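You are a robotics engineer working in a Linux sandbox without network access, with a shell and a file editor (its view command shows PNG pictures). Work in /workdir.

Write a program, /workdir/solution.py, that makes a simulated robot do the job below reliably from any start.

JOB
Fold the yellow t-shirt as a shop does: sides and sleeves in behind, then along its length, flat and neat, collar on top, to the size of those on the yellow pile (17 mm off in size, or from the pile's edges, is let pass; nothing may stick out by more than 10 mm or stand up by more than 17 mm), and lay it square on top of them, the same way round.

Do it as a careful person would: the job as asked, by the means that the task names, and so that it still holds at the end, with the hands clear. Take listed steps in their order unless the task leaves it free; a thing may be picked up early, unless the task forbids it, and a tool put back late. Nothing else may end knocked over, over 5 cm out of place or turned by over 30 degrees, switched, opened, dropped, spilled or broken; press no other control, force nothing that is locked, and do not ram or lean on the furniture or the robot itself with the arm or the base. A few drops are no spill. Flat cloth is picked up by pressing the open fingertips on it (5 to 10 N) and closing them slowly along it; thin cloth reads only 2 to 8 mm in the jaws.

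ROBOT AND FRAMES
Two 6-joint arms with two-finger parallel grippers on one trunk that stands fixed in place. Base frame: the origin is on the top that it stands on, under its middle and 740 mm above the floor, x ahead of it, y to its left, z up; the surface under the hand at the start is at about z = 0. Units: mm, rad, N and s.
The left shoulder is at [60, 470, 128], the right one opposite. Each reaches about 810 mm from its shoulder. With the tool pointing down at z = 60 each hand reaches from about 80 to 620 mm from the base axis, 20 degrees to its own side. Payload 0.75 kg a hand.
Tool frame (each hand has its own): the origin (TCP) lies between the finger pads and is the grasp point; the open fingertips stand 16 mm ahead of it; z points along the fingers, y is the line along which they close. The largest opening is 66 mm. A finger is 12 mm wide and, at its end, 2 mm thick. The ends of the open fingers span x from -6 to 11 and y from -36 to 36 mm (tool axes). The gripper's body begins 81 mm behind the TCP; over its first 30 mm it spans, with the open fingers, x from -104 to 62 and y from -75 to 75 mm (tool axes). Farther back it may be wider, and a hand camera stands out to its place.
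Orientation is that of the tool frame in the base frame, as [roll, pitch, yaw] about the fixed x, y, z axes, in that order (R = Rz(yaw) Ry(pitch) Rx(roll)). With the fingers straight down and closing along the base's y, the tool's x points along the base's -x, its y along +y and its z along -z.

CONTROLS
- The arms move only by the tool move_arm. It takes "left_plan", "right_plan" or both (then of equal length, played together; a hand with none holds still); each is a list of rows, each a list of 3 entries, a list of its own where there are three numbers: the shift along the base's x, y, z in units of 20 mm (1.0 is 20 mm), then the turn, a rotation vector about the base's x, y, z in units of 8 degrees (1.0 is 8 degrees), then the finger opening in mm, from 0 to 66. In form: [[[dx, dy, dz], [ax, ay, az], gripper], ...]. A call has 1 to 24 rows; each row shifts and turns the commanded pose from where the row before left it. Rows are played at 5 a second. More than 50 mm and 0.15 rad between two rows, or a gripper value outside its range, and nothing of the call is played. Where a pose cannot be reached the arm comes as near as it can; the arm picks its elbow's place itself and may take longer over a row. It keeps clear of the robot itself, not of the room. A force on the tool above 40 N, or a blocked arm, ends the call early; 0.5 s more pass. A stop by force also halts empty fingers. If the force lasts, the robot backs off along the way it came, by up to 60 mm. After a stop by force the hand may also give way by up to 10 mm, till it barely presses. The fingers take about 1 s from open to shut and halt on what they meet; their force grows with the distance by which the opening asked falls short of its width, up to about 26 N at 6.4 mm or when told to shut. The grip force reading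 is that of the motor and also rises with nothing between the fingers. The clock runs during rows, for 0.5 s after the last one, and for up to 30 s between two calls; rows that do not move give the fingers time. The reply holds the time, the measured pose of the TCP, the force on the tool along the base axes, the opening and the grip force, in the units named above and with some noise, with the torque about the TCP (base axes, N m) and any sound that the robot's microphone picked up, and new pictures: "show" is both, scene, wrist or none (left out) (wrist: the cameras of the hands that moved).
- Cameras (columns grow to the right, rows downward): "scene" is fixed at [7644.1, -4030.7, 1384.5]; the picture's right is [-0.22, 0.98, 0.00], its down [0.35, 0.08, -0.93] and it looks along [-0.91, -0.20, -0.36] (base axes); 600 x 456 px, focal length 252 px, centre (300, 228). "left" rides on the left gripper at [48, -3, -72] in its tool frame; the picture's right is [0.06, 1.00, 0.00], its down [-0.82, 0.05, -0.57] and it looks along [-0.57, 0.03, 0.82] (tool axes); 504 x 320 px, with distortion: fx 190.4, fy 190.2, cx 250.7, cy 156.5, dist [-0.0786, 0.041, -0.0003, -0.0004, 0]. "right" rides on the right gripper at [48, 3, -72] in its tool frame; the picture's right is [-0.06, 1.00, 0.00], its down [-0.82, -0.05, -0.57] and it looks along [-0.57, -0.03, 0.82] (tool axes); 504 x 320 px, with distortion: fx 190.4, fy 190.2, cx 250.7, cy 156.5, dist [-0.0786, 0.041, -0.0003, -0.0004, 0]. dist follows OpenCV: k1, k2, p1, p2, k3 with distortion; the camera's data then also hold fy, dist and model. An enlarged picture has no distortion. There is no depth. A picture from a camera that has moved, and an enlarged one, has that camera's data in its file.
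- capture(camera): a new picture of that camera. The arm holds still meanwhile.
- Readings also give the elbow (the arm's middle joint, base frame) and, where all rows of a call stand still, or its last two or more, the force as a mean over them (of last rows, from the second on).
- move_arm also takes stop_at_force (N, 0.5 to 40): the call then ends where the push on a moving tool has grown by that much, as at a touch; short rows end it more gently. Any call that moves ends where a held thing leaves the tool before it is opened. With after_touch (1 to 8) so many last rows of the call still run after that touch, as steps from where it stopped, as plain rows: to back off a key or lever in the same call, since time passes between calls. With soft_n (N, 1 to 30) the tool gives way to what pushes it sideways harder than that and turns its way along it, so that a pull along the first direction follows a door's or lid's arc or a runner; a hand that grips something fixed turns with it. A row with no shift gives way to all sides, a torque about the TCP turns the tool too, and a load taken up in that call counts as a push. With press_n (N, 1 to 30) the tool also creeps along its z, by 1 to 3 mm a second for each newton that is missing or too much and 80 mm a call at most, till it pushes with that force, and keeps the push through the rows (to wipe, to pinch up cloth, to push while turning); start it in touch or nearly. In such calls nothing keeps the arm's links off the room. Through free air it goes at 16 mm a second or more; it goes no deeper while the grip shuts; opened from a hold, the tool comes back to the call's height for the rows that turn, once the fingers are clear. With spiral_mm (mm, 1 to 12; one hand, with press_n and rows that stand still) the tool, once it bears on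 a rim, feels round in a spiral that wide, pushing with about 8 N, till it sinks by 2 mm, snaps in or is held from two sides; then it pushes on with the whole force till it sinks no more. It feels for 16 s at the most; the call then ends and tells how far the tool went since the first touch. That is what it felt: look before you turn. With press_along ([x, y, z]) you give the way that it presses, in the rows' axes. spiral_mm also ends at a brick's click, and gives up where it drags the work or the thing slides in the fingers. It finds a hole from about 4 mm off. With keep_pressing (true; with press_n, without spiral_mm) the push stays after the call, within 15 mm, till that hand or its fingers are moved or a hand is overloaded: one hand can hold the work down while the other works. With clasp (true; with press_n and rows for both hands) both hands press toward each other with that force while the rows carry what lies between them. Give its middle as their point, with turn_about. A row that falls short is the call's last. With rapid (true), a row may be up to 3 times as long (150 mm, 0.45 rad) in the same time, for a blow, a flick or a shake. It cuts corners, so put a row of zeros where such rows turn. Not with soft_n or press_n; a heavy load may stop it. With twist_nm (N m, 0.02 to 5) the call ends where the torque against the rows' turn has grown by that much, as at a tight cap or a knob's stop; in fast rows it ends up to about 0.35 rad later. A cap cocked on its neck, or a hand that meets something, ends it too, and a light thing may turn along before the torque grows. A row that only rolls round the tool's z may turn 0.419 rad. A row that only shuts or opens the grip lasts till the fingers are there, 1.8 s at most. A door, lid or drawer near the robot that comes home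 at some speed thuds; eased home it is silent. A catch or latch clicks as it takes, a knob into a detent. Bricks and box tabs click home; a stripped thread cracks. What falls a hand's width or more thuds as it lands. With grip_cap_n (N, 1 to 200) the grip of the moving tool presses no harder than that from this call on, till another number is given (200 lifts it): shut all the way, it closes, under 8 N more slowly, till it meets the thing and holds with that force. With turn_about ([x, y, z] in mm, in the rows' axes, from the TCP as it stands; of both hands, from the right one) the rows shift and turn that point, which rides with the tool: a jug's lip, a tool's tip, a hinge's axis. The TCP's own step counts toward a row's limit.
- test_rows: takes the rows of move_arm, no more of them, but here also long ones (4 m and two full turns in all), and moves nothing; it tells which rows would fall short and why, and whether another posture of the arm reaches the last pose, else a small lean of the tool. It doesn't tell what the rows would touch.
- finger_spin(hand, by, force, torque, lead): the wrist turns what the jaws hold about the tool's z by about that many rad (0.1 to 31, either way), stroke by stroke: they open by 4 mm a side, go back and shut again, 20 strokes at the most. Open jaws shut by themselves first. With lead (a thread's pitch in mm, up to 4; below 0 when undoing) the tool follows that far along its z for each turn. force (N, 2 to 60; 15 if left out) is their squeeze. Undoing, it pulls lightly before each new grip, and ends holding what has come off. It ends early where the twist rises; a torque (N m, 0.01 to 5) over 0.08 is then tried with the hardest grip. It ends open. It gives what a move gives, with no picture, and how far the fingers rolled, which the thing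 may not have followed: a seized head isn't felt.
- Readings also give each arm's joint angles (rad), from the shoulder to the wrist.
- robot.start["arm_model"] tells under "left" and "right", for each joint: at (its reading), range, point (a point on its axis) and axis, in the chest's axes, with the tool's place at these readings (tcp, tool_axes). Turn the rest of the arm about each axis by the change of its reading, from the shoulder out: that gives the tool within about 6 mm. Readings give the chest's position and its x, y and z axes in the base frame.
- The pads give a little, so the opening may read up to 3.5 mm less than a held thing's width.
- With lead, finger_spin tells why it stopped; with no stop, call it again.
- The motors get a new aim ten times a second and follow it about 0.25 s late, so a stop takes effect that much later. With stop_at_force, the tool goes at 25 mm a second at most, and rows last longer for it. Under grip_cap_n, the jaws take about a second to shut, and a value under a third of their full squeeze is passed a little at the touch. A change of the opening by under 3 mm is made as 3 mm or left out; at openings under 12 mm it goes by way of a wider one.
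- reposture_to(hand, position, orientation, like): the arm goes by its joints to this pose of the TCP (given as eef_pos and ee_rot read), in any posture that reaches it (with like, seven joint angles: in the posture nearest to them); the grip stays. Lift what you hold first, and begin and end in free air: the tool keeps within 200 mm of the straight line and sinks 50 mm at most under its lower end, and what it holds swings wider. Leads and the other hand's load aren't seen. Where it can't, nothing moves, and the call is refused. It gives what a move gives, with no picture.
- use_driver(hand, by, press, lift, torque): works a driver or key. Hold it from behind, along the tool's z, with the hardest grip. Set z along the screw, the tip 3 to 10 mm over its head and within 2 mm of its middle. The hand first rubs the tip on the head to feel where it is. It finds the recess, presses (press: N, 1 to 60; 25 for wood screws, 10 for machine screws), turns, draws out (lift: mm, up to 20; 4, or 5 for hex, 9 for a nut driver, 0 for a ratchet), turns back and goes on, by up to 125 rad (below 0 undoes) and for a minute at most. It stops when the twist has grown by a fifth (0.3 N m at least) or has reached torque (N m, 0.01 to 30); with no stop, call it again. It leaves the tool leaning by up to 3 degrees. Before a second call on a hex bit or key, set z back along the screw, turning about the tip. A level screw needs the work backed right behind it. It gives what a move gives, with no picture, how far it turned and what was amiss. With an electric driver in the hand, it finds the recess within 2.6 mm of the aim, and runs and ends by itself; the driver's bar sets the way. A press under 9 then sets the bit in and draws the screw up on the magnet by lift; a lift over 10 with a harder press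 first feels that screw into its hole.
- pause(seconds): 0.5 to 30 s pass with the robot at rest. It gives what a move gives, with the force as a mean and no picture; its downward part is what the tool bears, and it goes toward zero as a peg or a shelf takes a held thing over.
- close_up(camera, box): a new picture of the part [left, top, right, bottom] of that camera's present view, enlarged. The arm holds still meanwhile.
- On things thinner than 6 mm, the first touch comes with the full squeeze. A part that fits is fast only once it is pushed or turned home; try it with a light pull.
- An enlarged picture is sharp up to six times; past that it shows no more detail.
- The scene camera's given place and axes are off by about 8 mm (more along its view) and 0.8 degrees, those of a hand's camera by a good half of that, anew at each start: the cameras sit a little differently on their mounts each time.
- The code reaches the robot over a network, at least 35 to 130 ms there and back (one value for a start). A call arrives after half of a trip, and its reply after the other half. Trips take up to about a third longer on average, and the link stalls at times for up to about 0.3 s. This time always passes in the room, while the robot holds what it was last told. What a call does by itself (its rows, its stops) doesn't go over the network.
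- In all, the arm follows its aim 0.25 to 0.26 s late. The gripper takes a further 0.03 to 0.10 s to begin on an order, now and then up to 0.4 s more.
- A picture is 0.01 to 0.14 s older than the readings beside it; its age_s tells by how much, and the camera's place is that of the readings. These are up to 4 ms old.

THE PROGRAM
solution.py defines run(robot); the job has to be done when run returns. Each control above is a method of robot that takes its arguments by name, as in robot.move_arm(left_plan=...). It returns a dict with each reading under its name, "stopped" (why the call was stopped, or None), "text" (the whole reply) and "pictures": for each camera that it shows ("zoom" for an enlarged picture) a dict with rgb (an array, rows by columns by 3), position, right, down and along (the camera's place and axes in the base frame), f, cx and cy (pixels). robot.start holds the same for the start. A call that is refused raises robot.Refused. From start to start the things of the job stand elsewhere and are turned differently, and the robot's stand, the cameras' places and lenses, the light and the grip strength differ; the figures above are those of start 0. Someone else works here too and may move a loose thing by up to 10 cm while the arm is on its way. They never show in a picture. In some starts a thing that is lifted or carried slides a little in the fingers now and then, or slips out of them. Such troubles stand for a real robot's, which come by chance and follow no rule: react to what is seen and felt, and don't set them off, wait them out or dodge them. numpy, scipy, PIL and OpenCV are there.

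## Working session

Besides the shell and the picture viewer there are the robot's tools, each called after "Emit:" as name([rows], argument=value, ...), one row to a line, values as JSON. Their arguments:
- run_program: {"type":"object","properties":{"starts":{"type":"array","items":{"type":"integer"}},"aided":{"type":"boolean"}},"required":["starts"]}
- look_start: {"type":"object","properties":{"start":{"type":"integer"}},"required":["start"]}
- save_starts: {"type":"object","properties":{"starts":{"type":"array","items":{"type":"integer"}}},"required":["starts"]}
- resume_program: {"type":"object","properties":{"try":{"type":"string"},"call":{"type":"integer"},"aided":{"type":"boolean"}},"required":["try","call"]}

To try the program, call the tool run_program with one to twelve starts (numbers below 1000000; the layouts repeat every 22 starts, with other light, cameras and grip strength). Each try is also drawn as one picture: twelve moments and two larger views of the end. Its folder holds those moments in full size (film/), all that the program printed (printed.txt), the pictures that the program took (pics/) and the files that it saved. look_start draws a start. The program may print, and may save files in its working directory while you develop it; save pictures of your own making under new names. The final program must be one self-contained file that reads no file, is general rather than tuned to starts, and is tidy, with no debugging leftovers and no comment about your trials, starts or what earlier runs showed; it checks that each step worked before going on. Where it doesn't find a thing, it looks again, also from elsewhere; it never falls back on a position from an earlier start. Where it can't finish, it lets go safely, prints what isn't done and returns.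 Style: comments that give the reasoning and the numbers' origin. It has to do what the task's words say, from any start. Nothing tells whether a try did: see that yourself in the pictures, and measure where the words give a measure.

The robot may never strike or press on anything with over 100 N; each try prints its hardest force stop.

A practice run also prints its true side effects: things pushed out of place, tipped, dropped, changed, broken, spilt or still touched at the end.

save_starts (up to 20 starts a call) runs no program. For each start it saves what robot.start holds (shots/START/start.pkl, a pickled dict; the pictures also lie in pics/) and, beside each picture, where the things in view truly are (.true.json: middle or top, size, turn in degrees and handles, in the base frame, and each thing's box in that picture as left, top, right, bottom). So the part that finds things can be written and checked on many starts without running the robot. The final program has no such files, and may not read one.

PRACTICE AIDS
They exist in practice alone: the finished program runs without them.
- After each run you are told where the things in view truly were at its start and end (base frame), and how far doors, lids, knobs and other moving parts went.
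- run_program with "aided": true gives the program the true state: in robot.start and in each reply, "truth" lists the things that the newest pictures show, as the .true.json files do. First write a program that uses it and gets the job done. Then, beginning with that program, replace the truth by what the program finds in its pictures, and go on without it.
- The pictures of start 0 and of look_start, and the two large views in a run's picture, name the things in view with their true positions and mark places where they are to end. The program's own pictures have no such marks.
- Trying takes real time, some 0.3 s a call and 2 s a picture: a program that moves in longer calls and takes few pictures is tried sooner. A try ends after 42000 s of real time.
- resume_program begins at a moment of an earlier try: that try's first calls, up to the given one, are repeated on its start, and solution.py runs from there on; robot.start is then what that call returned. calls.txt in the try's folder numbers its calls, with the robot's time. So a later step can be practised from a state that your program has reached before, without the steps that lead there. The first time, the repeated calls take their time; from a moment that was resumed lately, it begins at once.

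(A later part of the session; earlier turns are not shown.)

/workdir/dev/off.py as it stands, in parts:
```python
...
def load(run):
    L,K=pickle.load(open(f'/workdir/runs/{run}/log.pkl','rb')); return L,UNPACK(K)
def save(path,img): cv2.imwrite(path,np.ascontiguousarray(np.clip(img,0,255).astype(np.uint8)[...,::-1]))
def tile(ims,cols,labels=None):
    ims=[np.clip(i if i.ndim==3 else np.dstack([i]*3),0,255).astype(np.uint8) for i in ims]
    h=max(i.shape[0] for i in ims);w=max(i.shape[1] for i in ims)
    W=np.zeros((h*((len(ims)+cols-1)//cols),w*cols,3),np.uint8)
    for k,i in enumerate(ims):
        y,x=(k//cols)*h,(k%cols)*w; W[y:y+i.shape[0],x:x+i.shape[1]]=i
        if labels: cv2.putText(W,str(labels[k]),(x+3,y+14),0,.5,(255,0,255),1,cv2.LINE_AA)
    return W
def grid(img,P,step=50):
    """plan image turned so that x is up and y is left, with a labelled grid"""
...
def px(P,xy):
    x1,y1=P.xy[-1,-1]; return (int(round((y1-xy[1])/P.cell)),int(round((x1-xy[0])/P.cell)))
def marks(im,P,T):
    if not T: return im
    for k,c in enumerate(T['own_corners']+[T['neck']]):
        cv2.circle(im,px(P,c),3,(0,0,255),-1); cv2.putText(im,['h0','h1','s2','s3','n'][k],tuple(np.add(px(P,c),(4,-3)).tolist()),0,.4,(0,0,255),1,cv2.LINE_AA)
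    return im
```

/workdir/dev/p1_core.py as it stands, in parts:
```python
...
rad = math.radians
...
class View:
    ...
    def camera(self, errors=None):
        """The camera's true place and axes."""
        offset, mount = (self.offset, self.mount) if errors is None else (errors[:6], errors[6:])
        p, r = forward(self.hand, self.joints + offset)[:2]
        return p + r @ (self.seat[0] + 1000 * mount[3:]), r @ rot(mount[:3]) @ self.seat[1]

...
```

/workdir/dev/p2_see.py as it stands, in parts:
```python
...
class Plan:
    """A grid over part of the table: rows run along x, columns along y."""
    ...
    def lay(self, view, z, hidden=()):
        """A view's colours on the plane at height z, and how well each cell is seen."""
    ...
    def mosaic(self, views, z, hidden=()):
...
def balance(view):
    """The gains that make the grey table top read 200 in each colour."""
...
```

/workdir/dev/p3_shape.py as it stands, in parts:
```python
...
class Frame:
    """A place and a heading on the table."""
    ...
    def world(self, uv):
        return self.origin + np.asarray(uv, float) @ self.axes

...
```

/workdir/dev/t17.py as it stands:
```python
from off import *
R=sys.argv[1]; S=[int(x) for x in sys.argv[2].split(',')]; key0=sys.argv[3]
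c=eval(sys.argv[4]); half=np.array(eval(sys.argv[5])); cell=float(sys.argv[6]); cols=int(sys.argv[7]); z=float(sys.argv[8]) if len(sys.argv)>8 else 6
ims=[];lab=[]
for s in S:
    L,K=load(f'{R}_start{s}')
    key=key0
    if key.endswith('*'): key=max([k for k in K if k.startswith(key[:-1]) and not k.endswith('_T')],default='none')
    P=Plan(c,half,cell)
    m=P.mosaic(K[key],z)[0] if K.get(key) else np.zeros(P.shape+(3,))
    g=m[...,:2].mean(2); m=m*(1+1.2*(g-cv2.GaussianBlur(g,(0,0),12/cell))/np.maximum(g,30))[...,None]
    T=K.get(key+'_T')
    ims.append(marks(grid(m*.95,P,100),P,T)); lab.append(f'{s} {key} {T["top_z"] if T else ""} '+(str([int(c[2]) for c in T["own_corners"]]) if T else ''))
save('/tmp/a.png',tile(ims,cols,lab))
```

View /tmp/a.png

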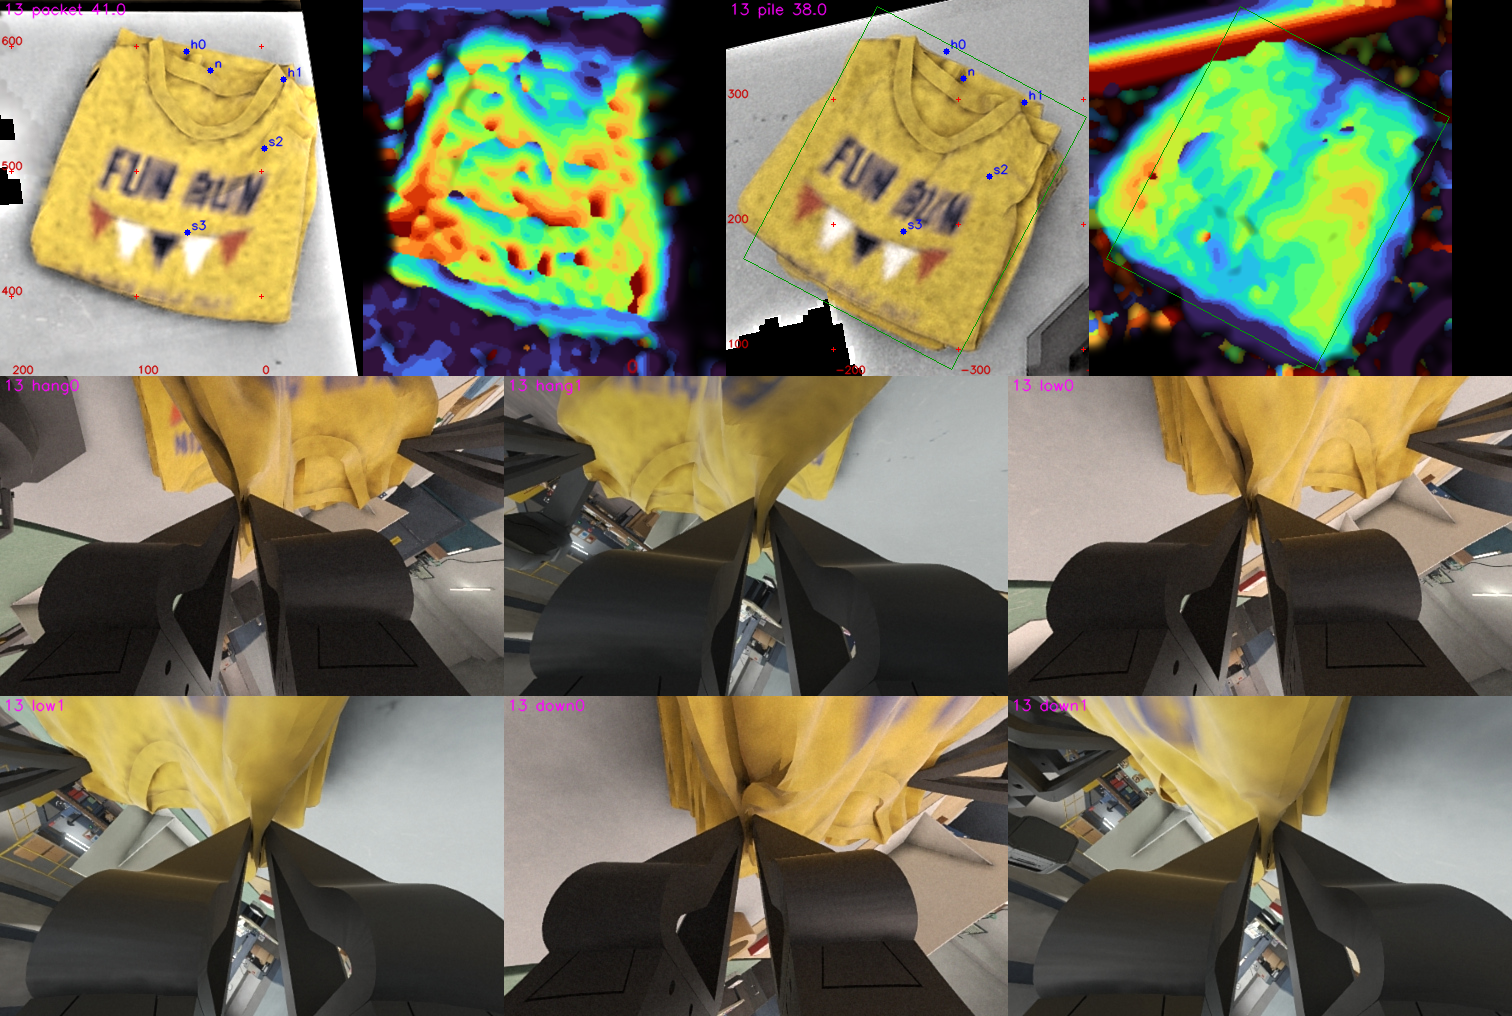

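```bash
cd /workdir/dev; cp -r /workdir/dev /tmp/dev_022; cat t6.py; cat t18.py; cat e7.py | head -40; python3 t6.py 0,1,2,3,4,5,6,7,8,9,10,11
```

```text
from off import *
ims=[];lab=[]
S=[int(x) for x in sys.argv[1].split(',')]
for s in S:
    L,K=load(f'012_start{s}' if s<11 else f'013_start{s}')
    P=Plan((250 if s!=17 else -150,0),np.array([600,560]),3.)
    V=K['scan']+K['survey']
    for v in V: v.gain=balance(v)
    m=P.mosaic(V,0)[0]
    ims.append(grid(m,P,200)); lab.append(f'{s}')
save('/tmp/a.png',tile(ims,4,lab))
from off import *
import time
def relief(P,views,zs,win=5.):
    groups={}
    for v in views: groups.setdefault((v.hand,tuple(v.joints.round(3))),[]).append(v)
    sc=[]
    for z in zs:
        ims=[]
        for g in groups.values():
            lay=[P.lay(v,z) for v in g]
            w=np.array([l[1] for l in lay]).astype(float)**6; 
            gs=np.array([np.log(l[0][...,:2].mean(2).clip(5)) for l in lay])
            hp=np.array([cv2.GaussianBlur(x,(0,0),1.0/P.cell)-cv2.GaussianBlur(x,(0,0),4/P.cell) for x in gs])
            a=((hp*w).sum(0)/(w.sum(0)+1e-30)).astype(np.float32); ok=(np.max([l[1] for l in lay],0)>.1).astype(np.float32)
            a=a/np.sqrt(cv2.GaussianBlur(a*a,(0,0),win/P.cell)+1e-6)
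            ims.append((a*ok,ok))
        num=0;den=0
        for (a,oa),(b,ob) in itertools.combinations(ims,2):
            num=num+a*b; den=den+oa*ob
        sc.append(cv2.GaussianBlur(num,(0,0),win/P.cell)/(cv2.GaussianBlur(den,(0,0),win/P.cell)+.2))
    sc=np.array(sc); return np.array(zs)[sc.argmax(0)],sc.max(0),len(groups)
if __name__=='__main__':
    R=sys.argv[1]; S=[int(x) for x in sys.argv[2].split(',')]; key=sys.argv[3]
    ims=[];lab=[]
    for s in S:
        L,K=load(f'{R}_start{s}'); T=K[key+'_T']; t=time.time()
        P=Plan(T['centre'],np.array([150,140]),1.25)
        H,q,n=relief(P,K[key],np.arange(-4,70,2.))
        m=P.mosaic(K[key],18)[0]
        g=m[...,:2].mean(2); m=m*(1+1.2*(g-cv2.GaussianBlur(g,(0,0),12))/np.maximum(g,30))[...,None]
        c=cv2.applyColorMap(np.clip(H*4,0,255).astype(np.uint8),cv2.COLORMAP_TURBO)[...,::-1]*np.clip(q/.5,0,1)[...,None]
        ims+=[marks(grid(m*.95,P,100),P,T),grid(c,P,100)]; lab+=[f'{s} {T["top_z"]}',f'n={n} {time.time()-t:.0f}s']
    save('/tmp/a.png',tile(ims,6,lab))
def run(robot):
    A = Arms(robot); v = VARIANT(robot)
    try:
        NOTE(v, survey(A)); L = Lookouts(A)
        pinch(A, {"left": ((108, 108), rad(-70), rad(12)), "right": ((290, 58), rad(70), rad(12))}, 30, 9, z=4, above=60)
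        hang_lay(A, (150, 180), rad(85), -1, 315, 340, shake=v % 2)
        release(A, HANDS)
        P, mask = see(A, L, "one")
        pts = P.xy[mask]; side = rad(85); u = towards(side + math.pi / 2)
        c = {h: pts[np.argmax(pts @ (-u + s * .8 * towards(side)))] for h, s in zip(HANDS, (1, -1))}
        side = heading(c["left"] - c["right"]); u = towards(side + math.pi / 2)
        op, ins, rel = [(30, 24, 0), (20, 17, 0), (30, 24, 5), (20, 17, 5), (40, 24, 0), (24, 30, 5)][v // 2]
        g = {h: c[h] + ins * (u - s * towards(side)) for h, s in zip(HANDS, (1, -1))}
        NOTE("hem", c, g)
        pinch(A, {h: (g[h], yaw_for(h, g[h], side), 0) for h in HANDS}, op, 8, z=2)
        w = np.linalg.norm(g["left"] - g["right"])
        hang_lay(A, (565, 110), rad(80), 1, w + 4, 400, shake=(v % 4 == 1), drag=20)
        release(A, HANDS, op + 10, rel, z=2)
        P, mask = see(A, L, "two")
        pts = P.xy[mask]; side = rad(80); u = towards(side + math.pi / 2); H = np.array([565, 110.])
        sh = [120, 85][v % 3 == 1]
        g = {}
        for h, s in zip(HANDS, (1, -1)):
            line = pts[np.abs((pts - H) @ towards(side) - s * sh) < 4]
            g[h] = line[np.argmax(line @ u)] - ins * u
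        NOTE("shoulders", g)
        pinch(A, {h: (g[h], yaw_for(h, g[h], side) * 0 + bearing(h, g[h]), rad(15 if sh > 100 else 32)) for h in HANDS}, op, 8, z=2)
        hang_lay(A, (175, 185), rad(80), -1, np.linalg.norm(g["left"] - g["right"]) + 4, 395, shake=(v % 4 == 3), drag=20)
        release(A, HANDS, op + 10, rel, z=2)
        see(A, L, "three")
    finally:
        DUMP()
```

View /tmp/a.png

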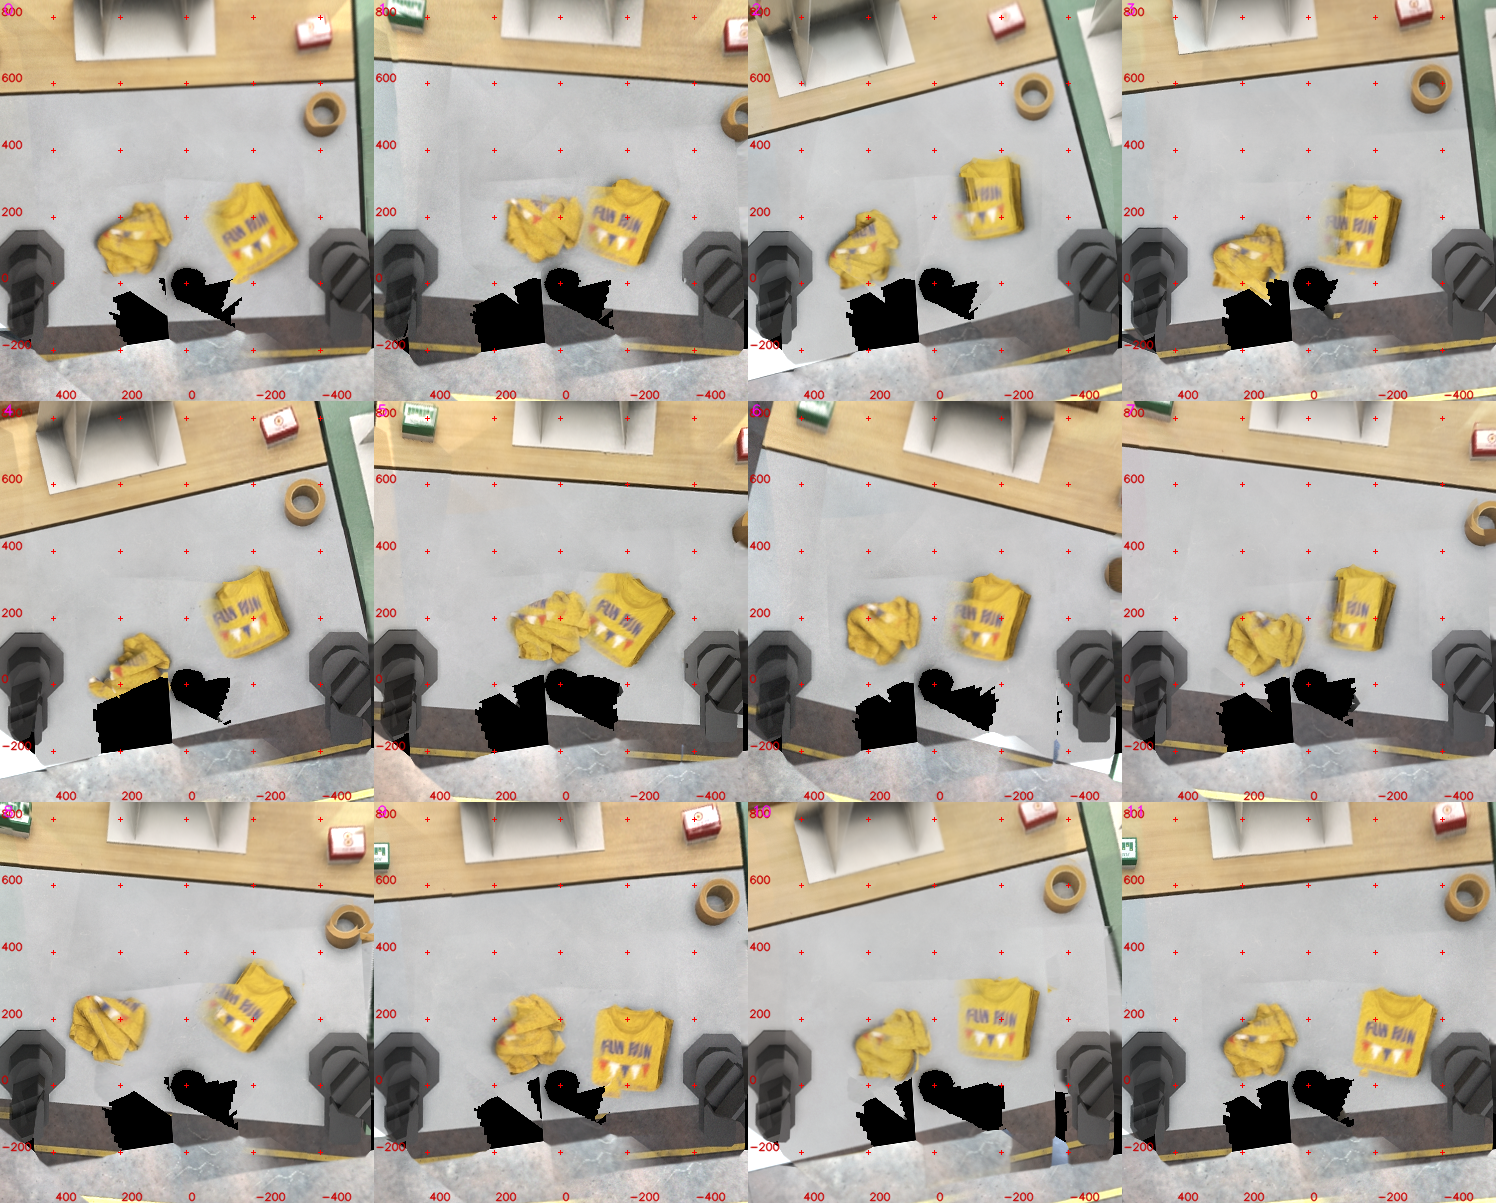

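```bash
cd /workdir/dev; python3 t6.py 12,13,14,15,16,17,18,19,20,21; python3 - <<'E'
import json
for s in range(22):
    T=json.load(open(f'/workdir/shots/{s}/pics/000_scene.true.json'))['things']
    print(s,[(t['name'][:12],t['centre'],t.get('yaw')) for t in T if 'yellow' not in t['name']], [t['foot_top_z'][1] for t in T if 'folded yellow' in t['name']])
E
```

```text
0 [('tape roll', [491.0, -406.0, 24.0], -88.0), ('forme leafle', [521.0, -697.0, 133.0], 2.0), ('card box', [720.0, -378.0, 18.0], 100.0)] []
1 [('tape roll', [490.0, -533.0, 24.0], -94.0), ('card box', [721.0, -528.0, 18.0], 94.0), ('forme leafle', [491.0, -825.0, 133.0], -4.0)] []
2 [('tape roll', [543.0, -297.0, 24.0], -76.0), ('forme leafle', [634.0, -574.0, 133.0], 14.0), ('wood type e ', [489.0, -815.0, 12.0], 14.0), ('flower ornam', [425.0, -831.0, 12.0], 14.0), ('wood type f ', [361.0, -848.0, 12.0], 14.0)] [62.0, 43.0, 22.0]
3 [('tape roll', [561.0, -355.0, 24.0], -83.0), ('forme leafle', [617.0, -641.0, 133.0], 7.0), ('wood type e ', [443.0, -862.0, 12.0], 7.0), ('flower ornam', [378.0, -871.0, 12.0], 7.0)] [62.0]
4 [('tape roll', [534.0, -348.0, 24.0], -77.0), ('forme leafle', [617.0, -627.0, 133.0], 13.0), ('wood type e ', [466.0, -864.0, 12.0], 13.0), ('card box', [754.0, -278.0, 18.0], 111.0)] [62.0, 43.0, 22.0]
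5 [('tape roll', [458.0, -570.0, 24.0], -94.0), ('card box', [688.0, -566.0, 18.0], 94.0), ('card box', [757.0, 422.0, 18.0], 81.0), ('forme leafle', [457.0, -862.0, 133.0], -4.0)] [62.0, 43.0, 22.0]
6 [('tape roll', [328.0, -565.0, 24.0], -104.0), ('card box', [556.0, -602.0, 18.0], 84.0), ('forme leafle', [277.0, -853.0, 133.0], -14.0)] []
7 [('tape roll', [468.0, -520.0, 24.0], -97.0), ('card box', [699.0, -528.0, 18.0], 91.0), ('forme leafle', [452.0, -811.0, 133.0], -7.0)] [22.0]
8 [('tape roll', [467.0, -464.0, 24.0], -94.0), ('forme leafle', [465.0, -756.0, 133.0], -4.0), ('card box', [698.0, -461.0, 18.0], 94.0)] [62.0, 43.0, 22.0]
9 [('tape roll', [545.0, -455.0, 24.0], -84.0), ('forme leafle', [595.0, -743.0, 133.0], 6.0), ('card box', [772.0, -411.0, 18.0], 104.0)] []
10 [('tape roll', [567.0, -378.0, 24.0], -77.0), ('forme leafle', [654.0, -656.0, 133.0], 13.0)] []
11 [('tape roll', [547.0, -458.0, 24.0], -84.0), ('forme leafle', [596.0, -746.0, 133.0], 6.0), ('card box', [774.0, -415.0, 18.0], 104.0)] []
12 [('tape roll', [355.0, -552.0, 24.0], -101.0), ('card box', [584.0, -576.0, 18.0], 87.0), ('forme leafle', [319.0, -842.0, 133.0], -11.0)] [62.0, 43.0, 22.0]
13 [('tape roll', [531.0, -497.0, 24.0], -90.0), ('forme leafle', [552.0, -788.0, 133.0], 0.0), ('card box', [761.0, -476.0, 18.0], 98.0)] [62.0, 43.0, 22.0]
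14 [('tape roll', [580.0, -421.0, 24.0], -84.0), ('forme leafle', [633.0, -708.0, 133.0], 6.0)] []
15 [('tape roll', [381.0, -480.0, 24.0], -94.0), ('card box', [611.0, -476.0, 18.0], 94.0), ('forme leafle', [380.0, -772.0, 133.0], -4.0), ('card box', [682.0, 511.0, 18.0], 81.0)] []
16 [('tape roll', [495.0, -413.0, 24.0], -87.0), ('forme leafle', [528.0, -703.0, 133.0], 3.0), ('card box', [724.0, -383.0, 18.0], 101.0)] [62.0, 43.0, 22.0]
17 [] []
18 [('tape roll', [502.0, -528.0, 24.0], -90.0), ('card box', [732.0, -507.0, 18.0], 98.0), ('forme leafle', [523.0, -819.0, 133.0], 0.0)] [62.0, 43.0, 22.0]
19 [] [62.0, 43.0, 22.0]
20 [('tape roll', [445.0, -468.0, 24.0], -96.0), ('forme leafle', [433.0, -760.0, 133.0], -6.0), ('card box', [676.0, -473.0, 18.0], 92.0)] [62.0, 43.0, 22.0]
21 [('tape roll', [323.0, -461.0, 24.0], -98.0), ('card box', [554.0, -473.0, 18.0], 90.0), ('forme leafle', [302.0, -752.0, 133.0], -8.0)] []
```

View /tmp/a.png

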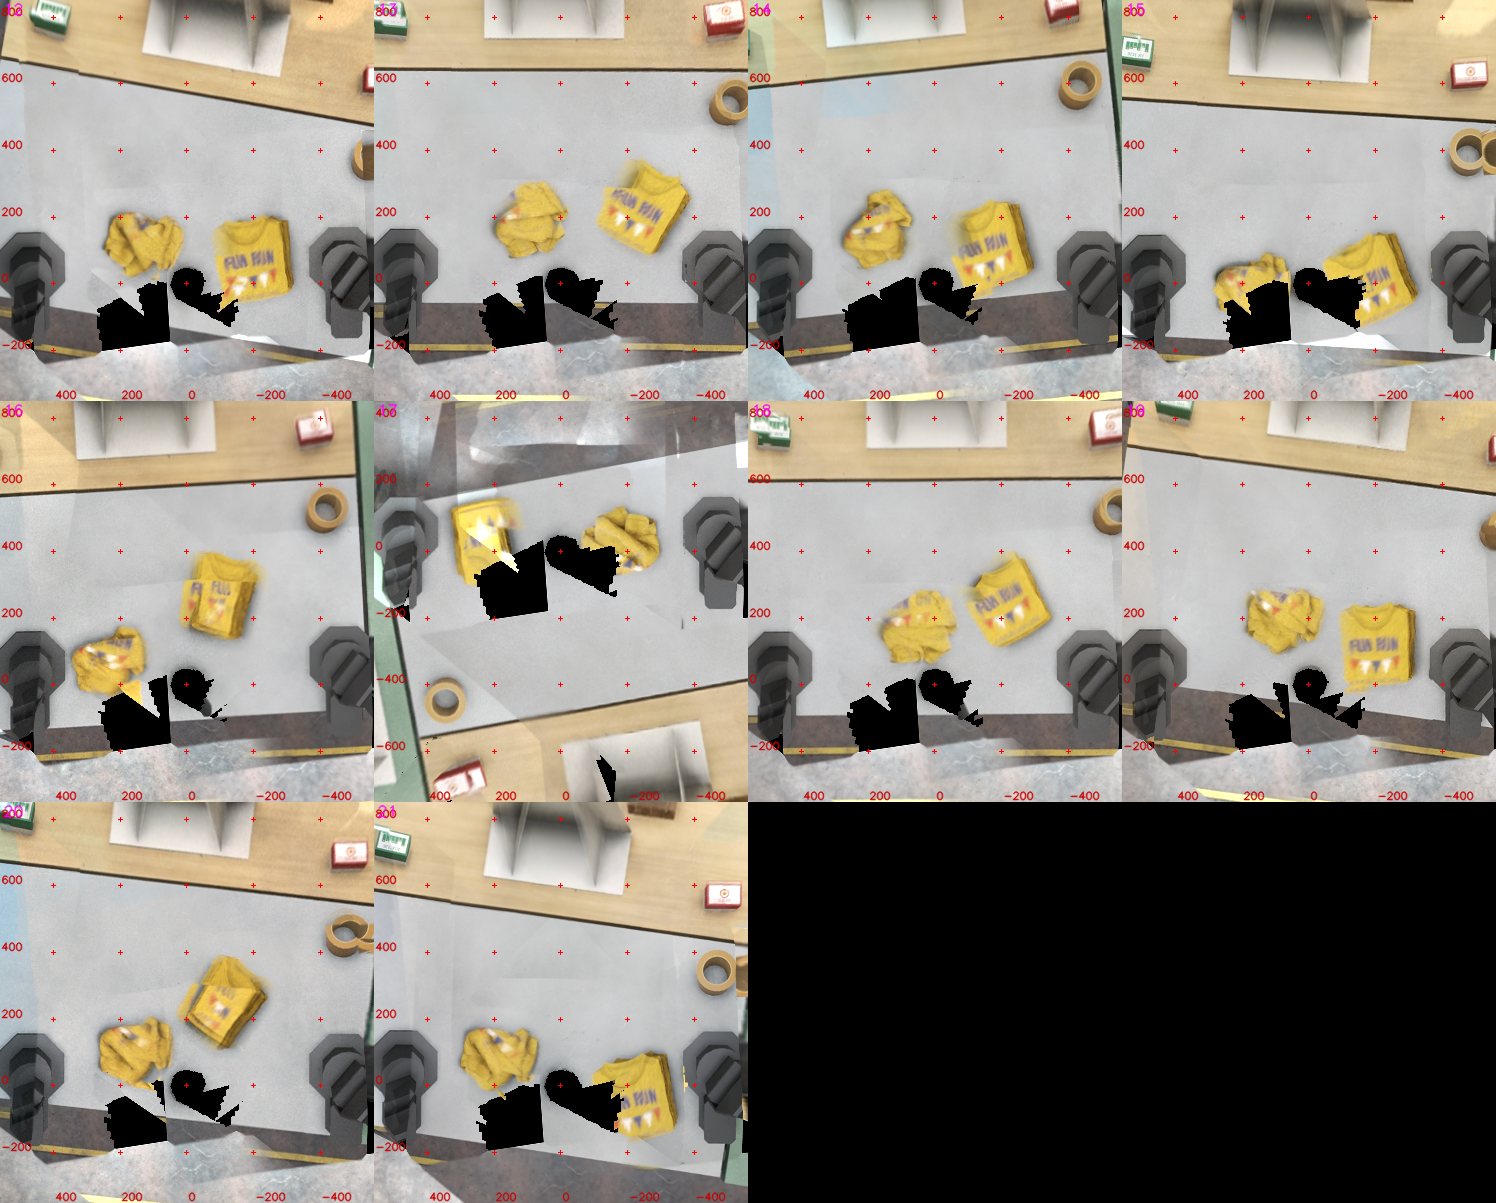

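```bash
cd /workdir/dev; cat > t26.py <<'E'
from off import *
PL=json.load(open('piles.json'))
ims=[];lab=[]
for s in map(int,sys.argv[1].split(',')):
    L,K=load(f'012_start{s}' if s<11 else f'013_start{s}')
    P=Plan(PL[str(s)][3:],np.array([150,150]),.8)
    V=K['scan']
    for v in V: v.gain=balance(v)
    best=max(V,key=lambda v:P.lay(v,15)[1].mean())
    m=P.mosaic([v for v in V if np.allclose(v.joints,best.joints,atol=.01)],15)[0]
    g=m[...,:2].mean(2); m=m*(1+1.0*(g-cv2.GaussianBlur(g,(0,0),16))/np.maximum(g,30))[...,None]
    T=[x for c,a,r in L for x in r.get('truth') or [] if x['name']=='yellow t-shirt']
    im=marks(grid(m,P,50),P,T[-1] if T else None)
    if s==13:
        for p in ((108,108),(290,58)): cv2.circle(im,px(P,p),6,(0,160,0),2)
    ims.append(im); lab.append(f'{s} {len(V)}')
save('/tmp/a.png',tile(ims,4,lab))
E
python3 t26.py 13,8,6,19,9,0,14,11; python3 t17.py 018 13,35,57,79,101,123,145,167 'one' 340,130 260,260 1.4 4 5; cp /tmp/a.png /tmp/b.png;  python3 t26.py 13,8,6,19,9,0,14,11
```

```text
(no output)
```

View /tmp/a.png

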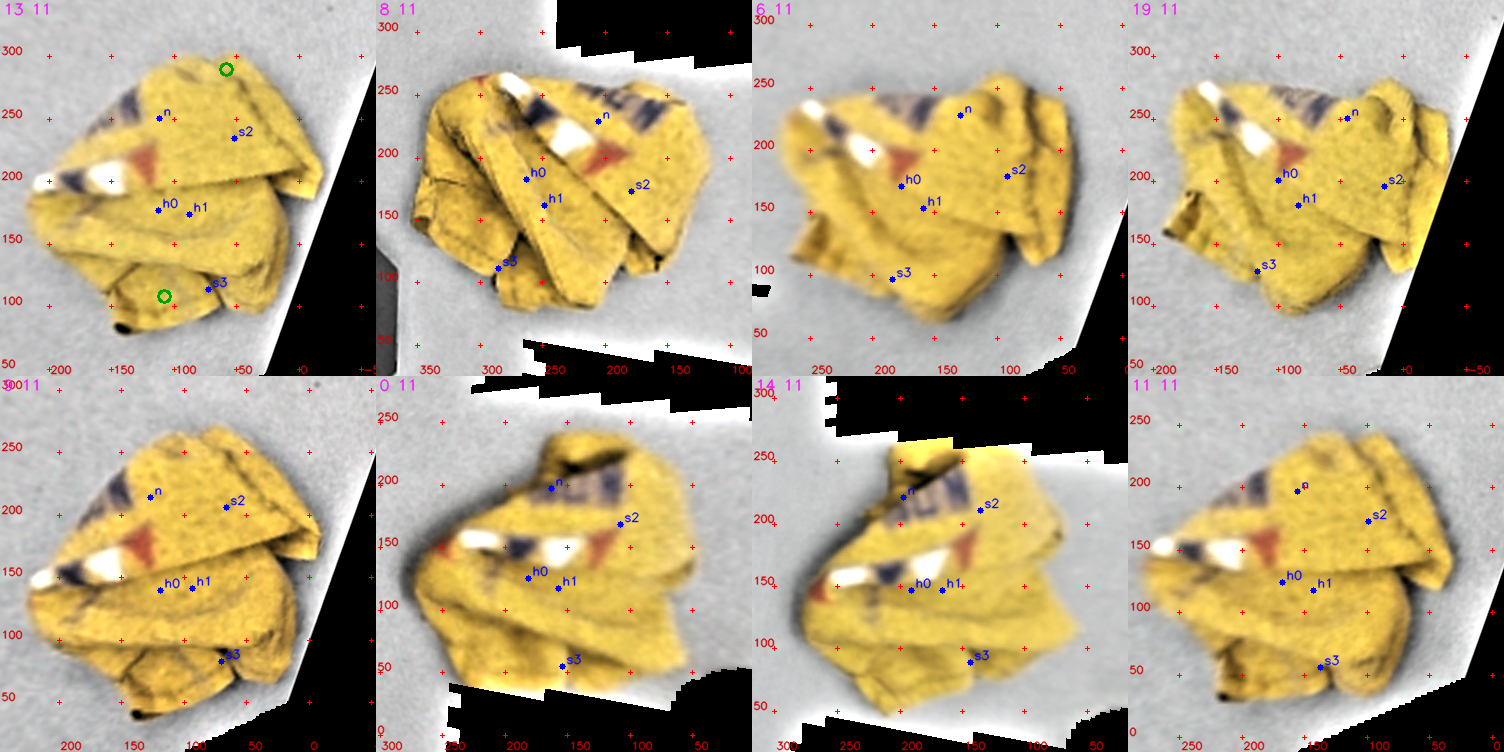

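View /tmp/b.png

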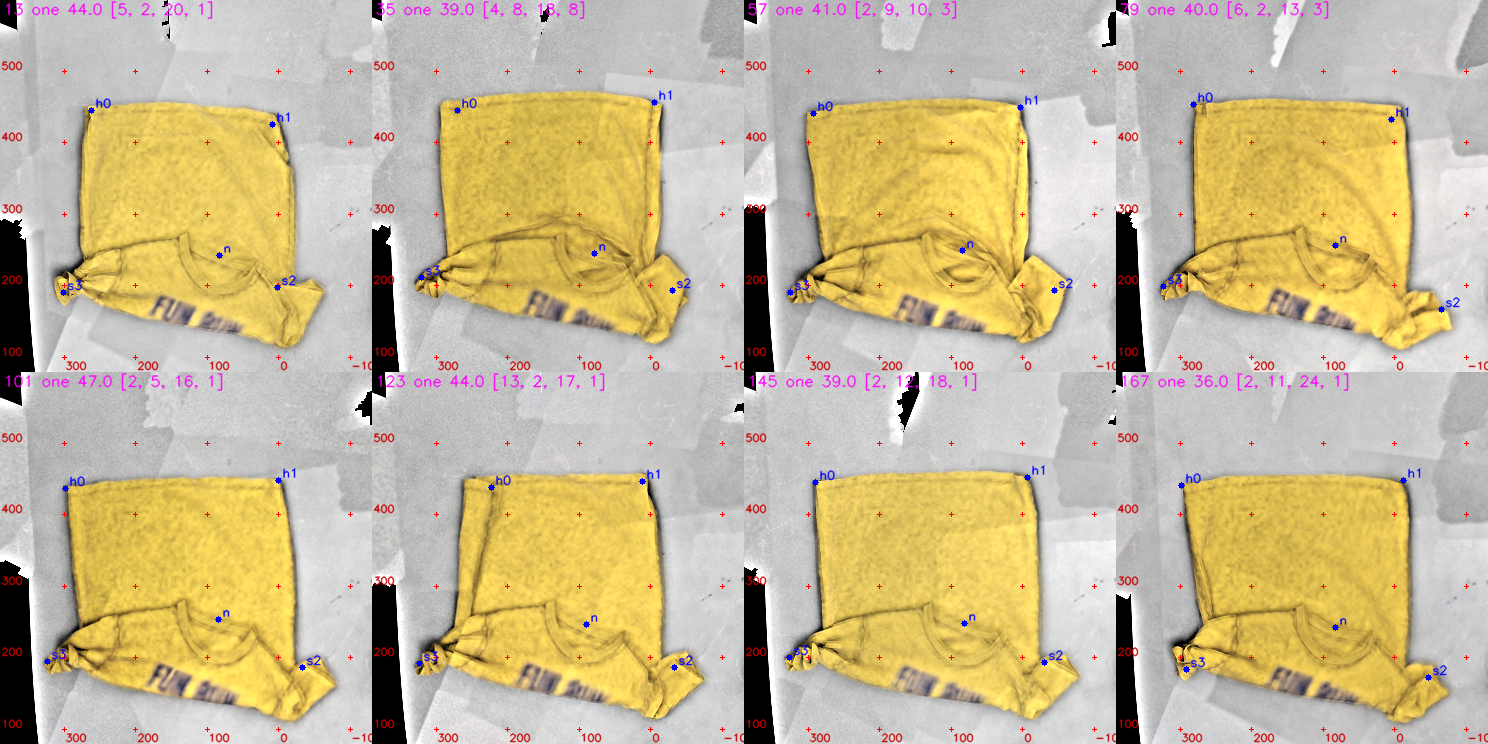

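```bash
cd /workdir/dev; cat > t27.py <<'E'
from off import *
PL=json.load(open('piles.json'))
ims=[];lab=[]
for s in (11,19,10,4):
    L,K=load(f'012_start{s}' if s<11 else f'013_start{s}')
    p=PL[str(s)]; P=Plan(p[:2],np.array([150,150]),.8); F=Frame(p[:2],rad(p[2]))
    V=K['scan']
    for v in V: v.gain=balance(v)
    best=max(V,key=lambda v:P.lay(v,55)[1].mean())
    m=P.mosaic([best],55)[0]
    im=grid(m,P,100); cv2.polylines(im,[np.array([px(P,F.world((a*114.5,b*94.5))) for a,b in ((1,1),(1,-1),(-1,-1),(-1,1))])],True,(0,160,0),1)
    ims.append(im); lab.append(f'{s} {best.camera()[0].round()}')
L,K=load('013_start15')
a=tile(ims,4,lab); b=tile([K['survey'][k].rgb for k in (0,11,20)],3)
save('/tmp/a.png',tile([a,b],1))
E
python3 t27.py
```

```text
(no output)
```

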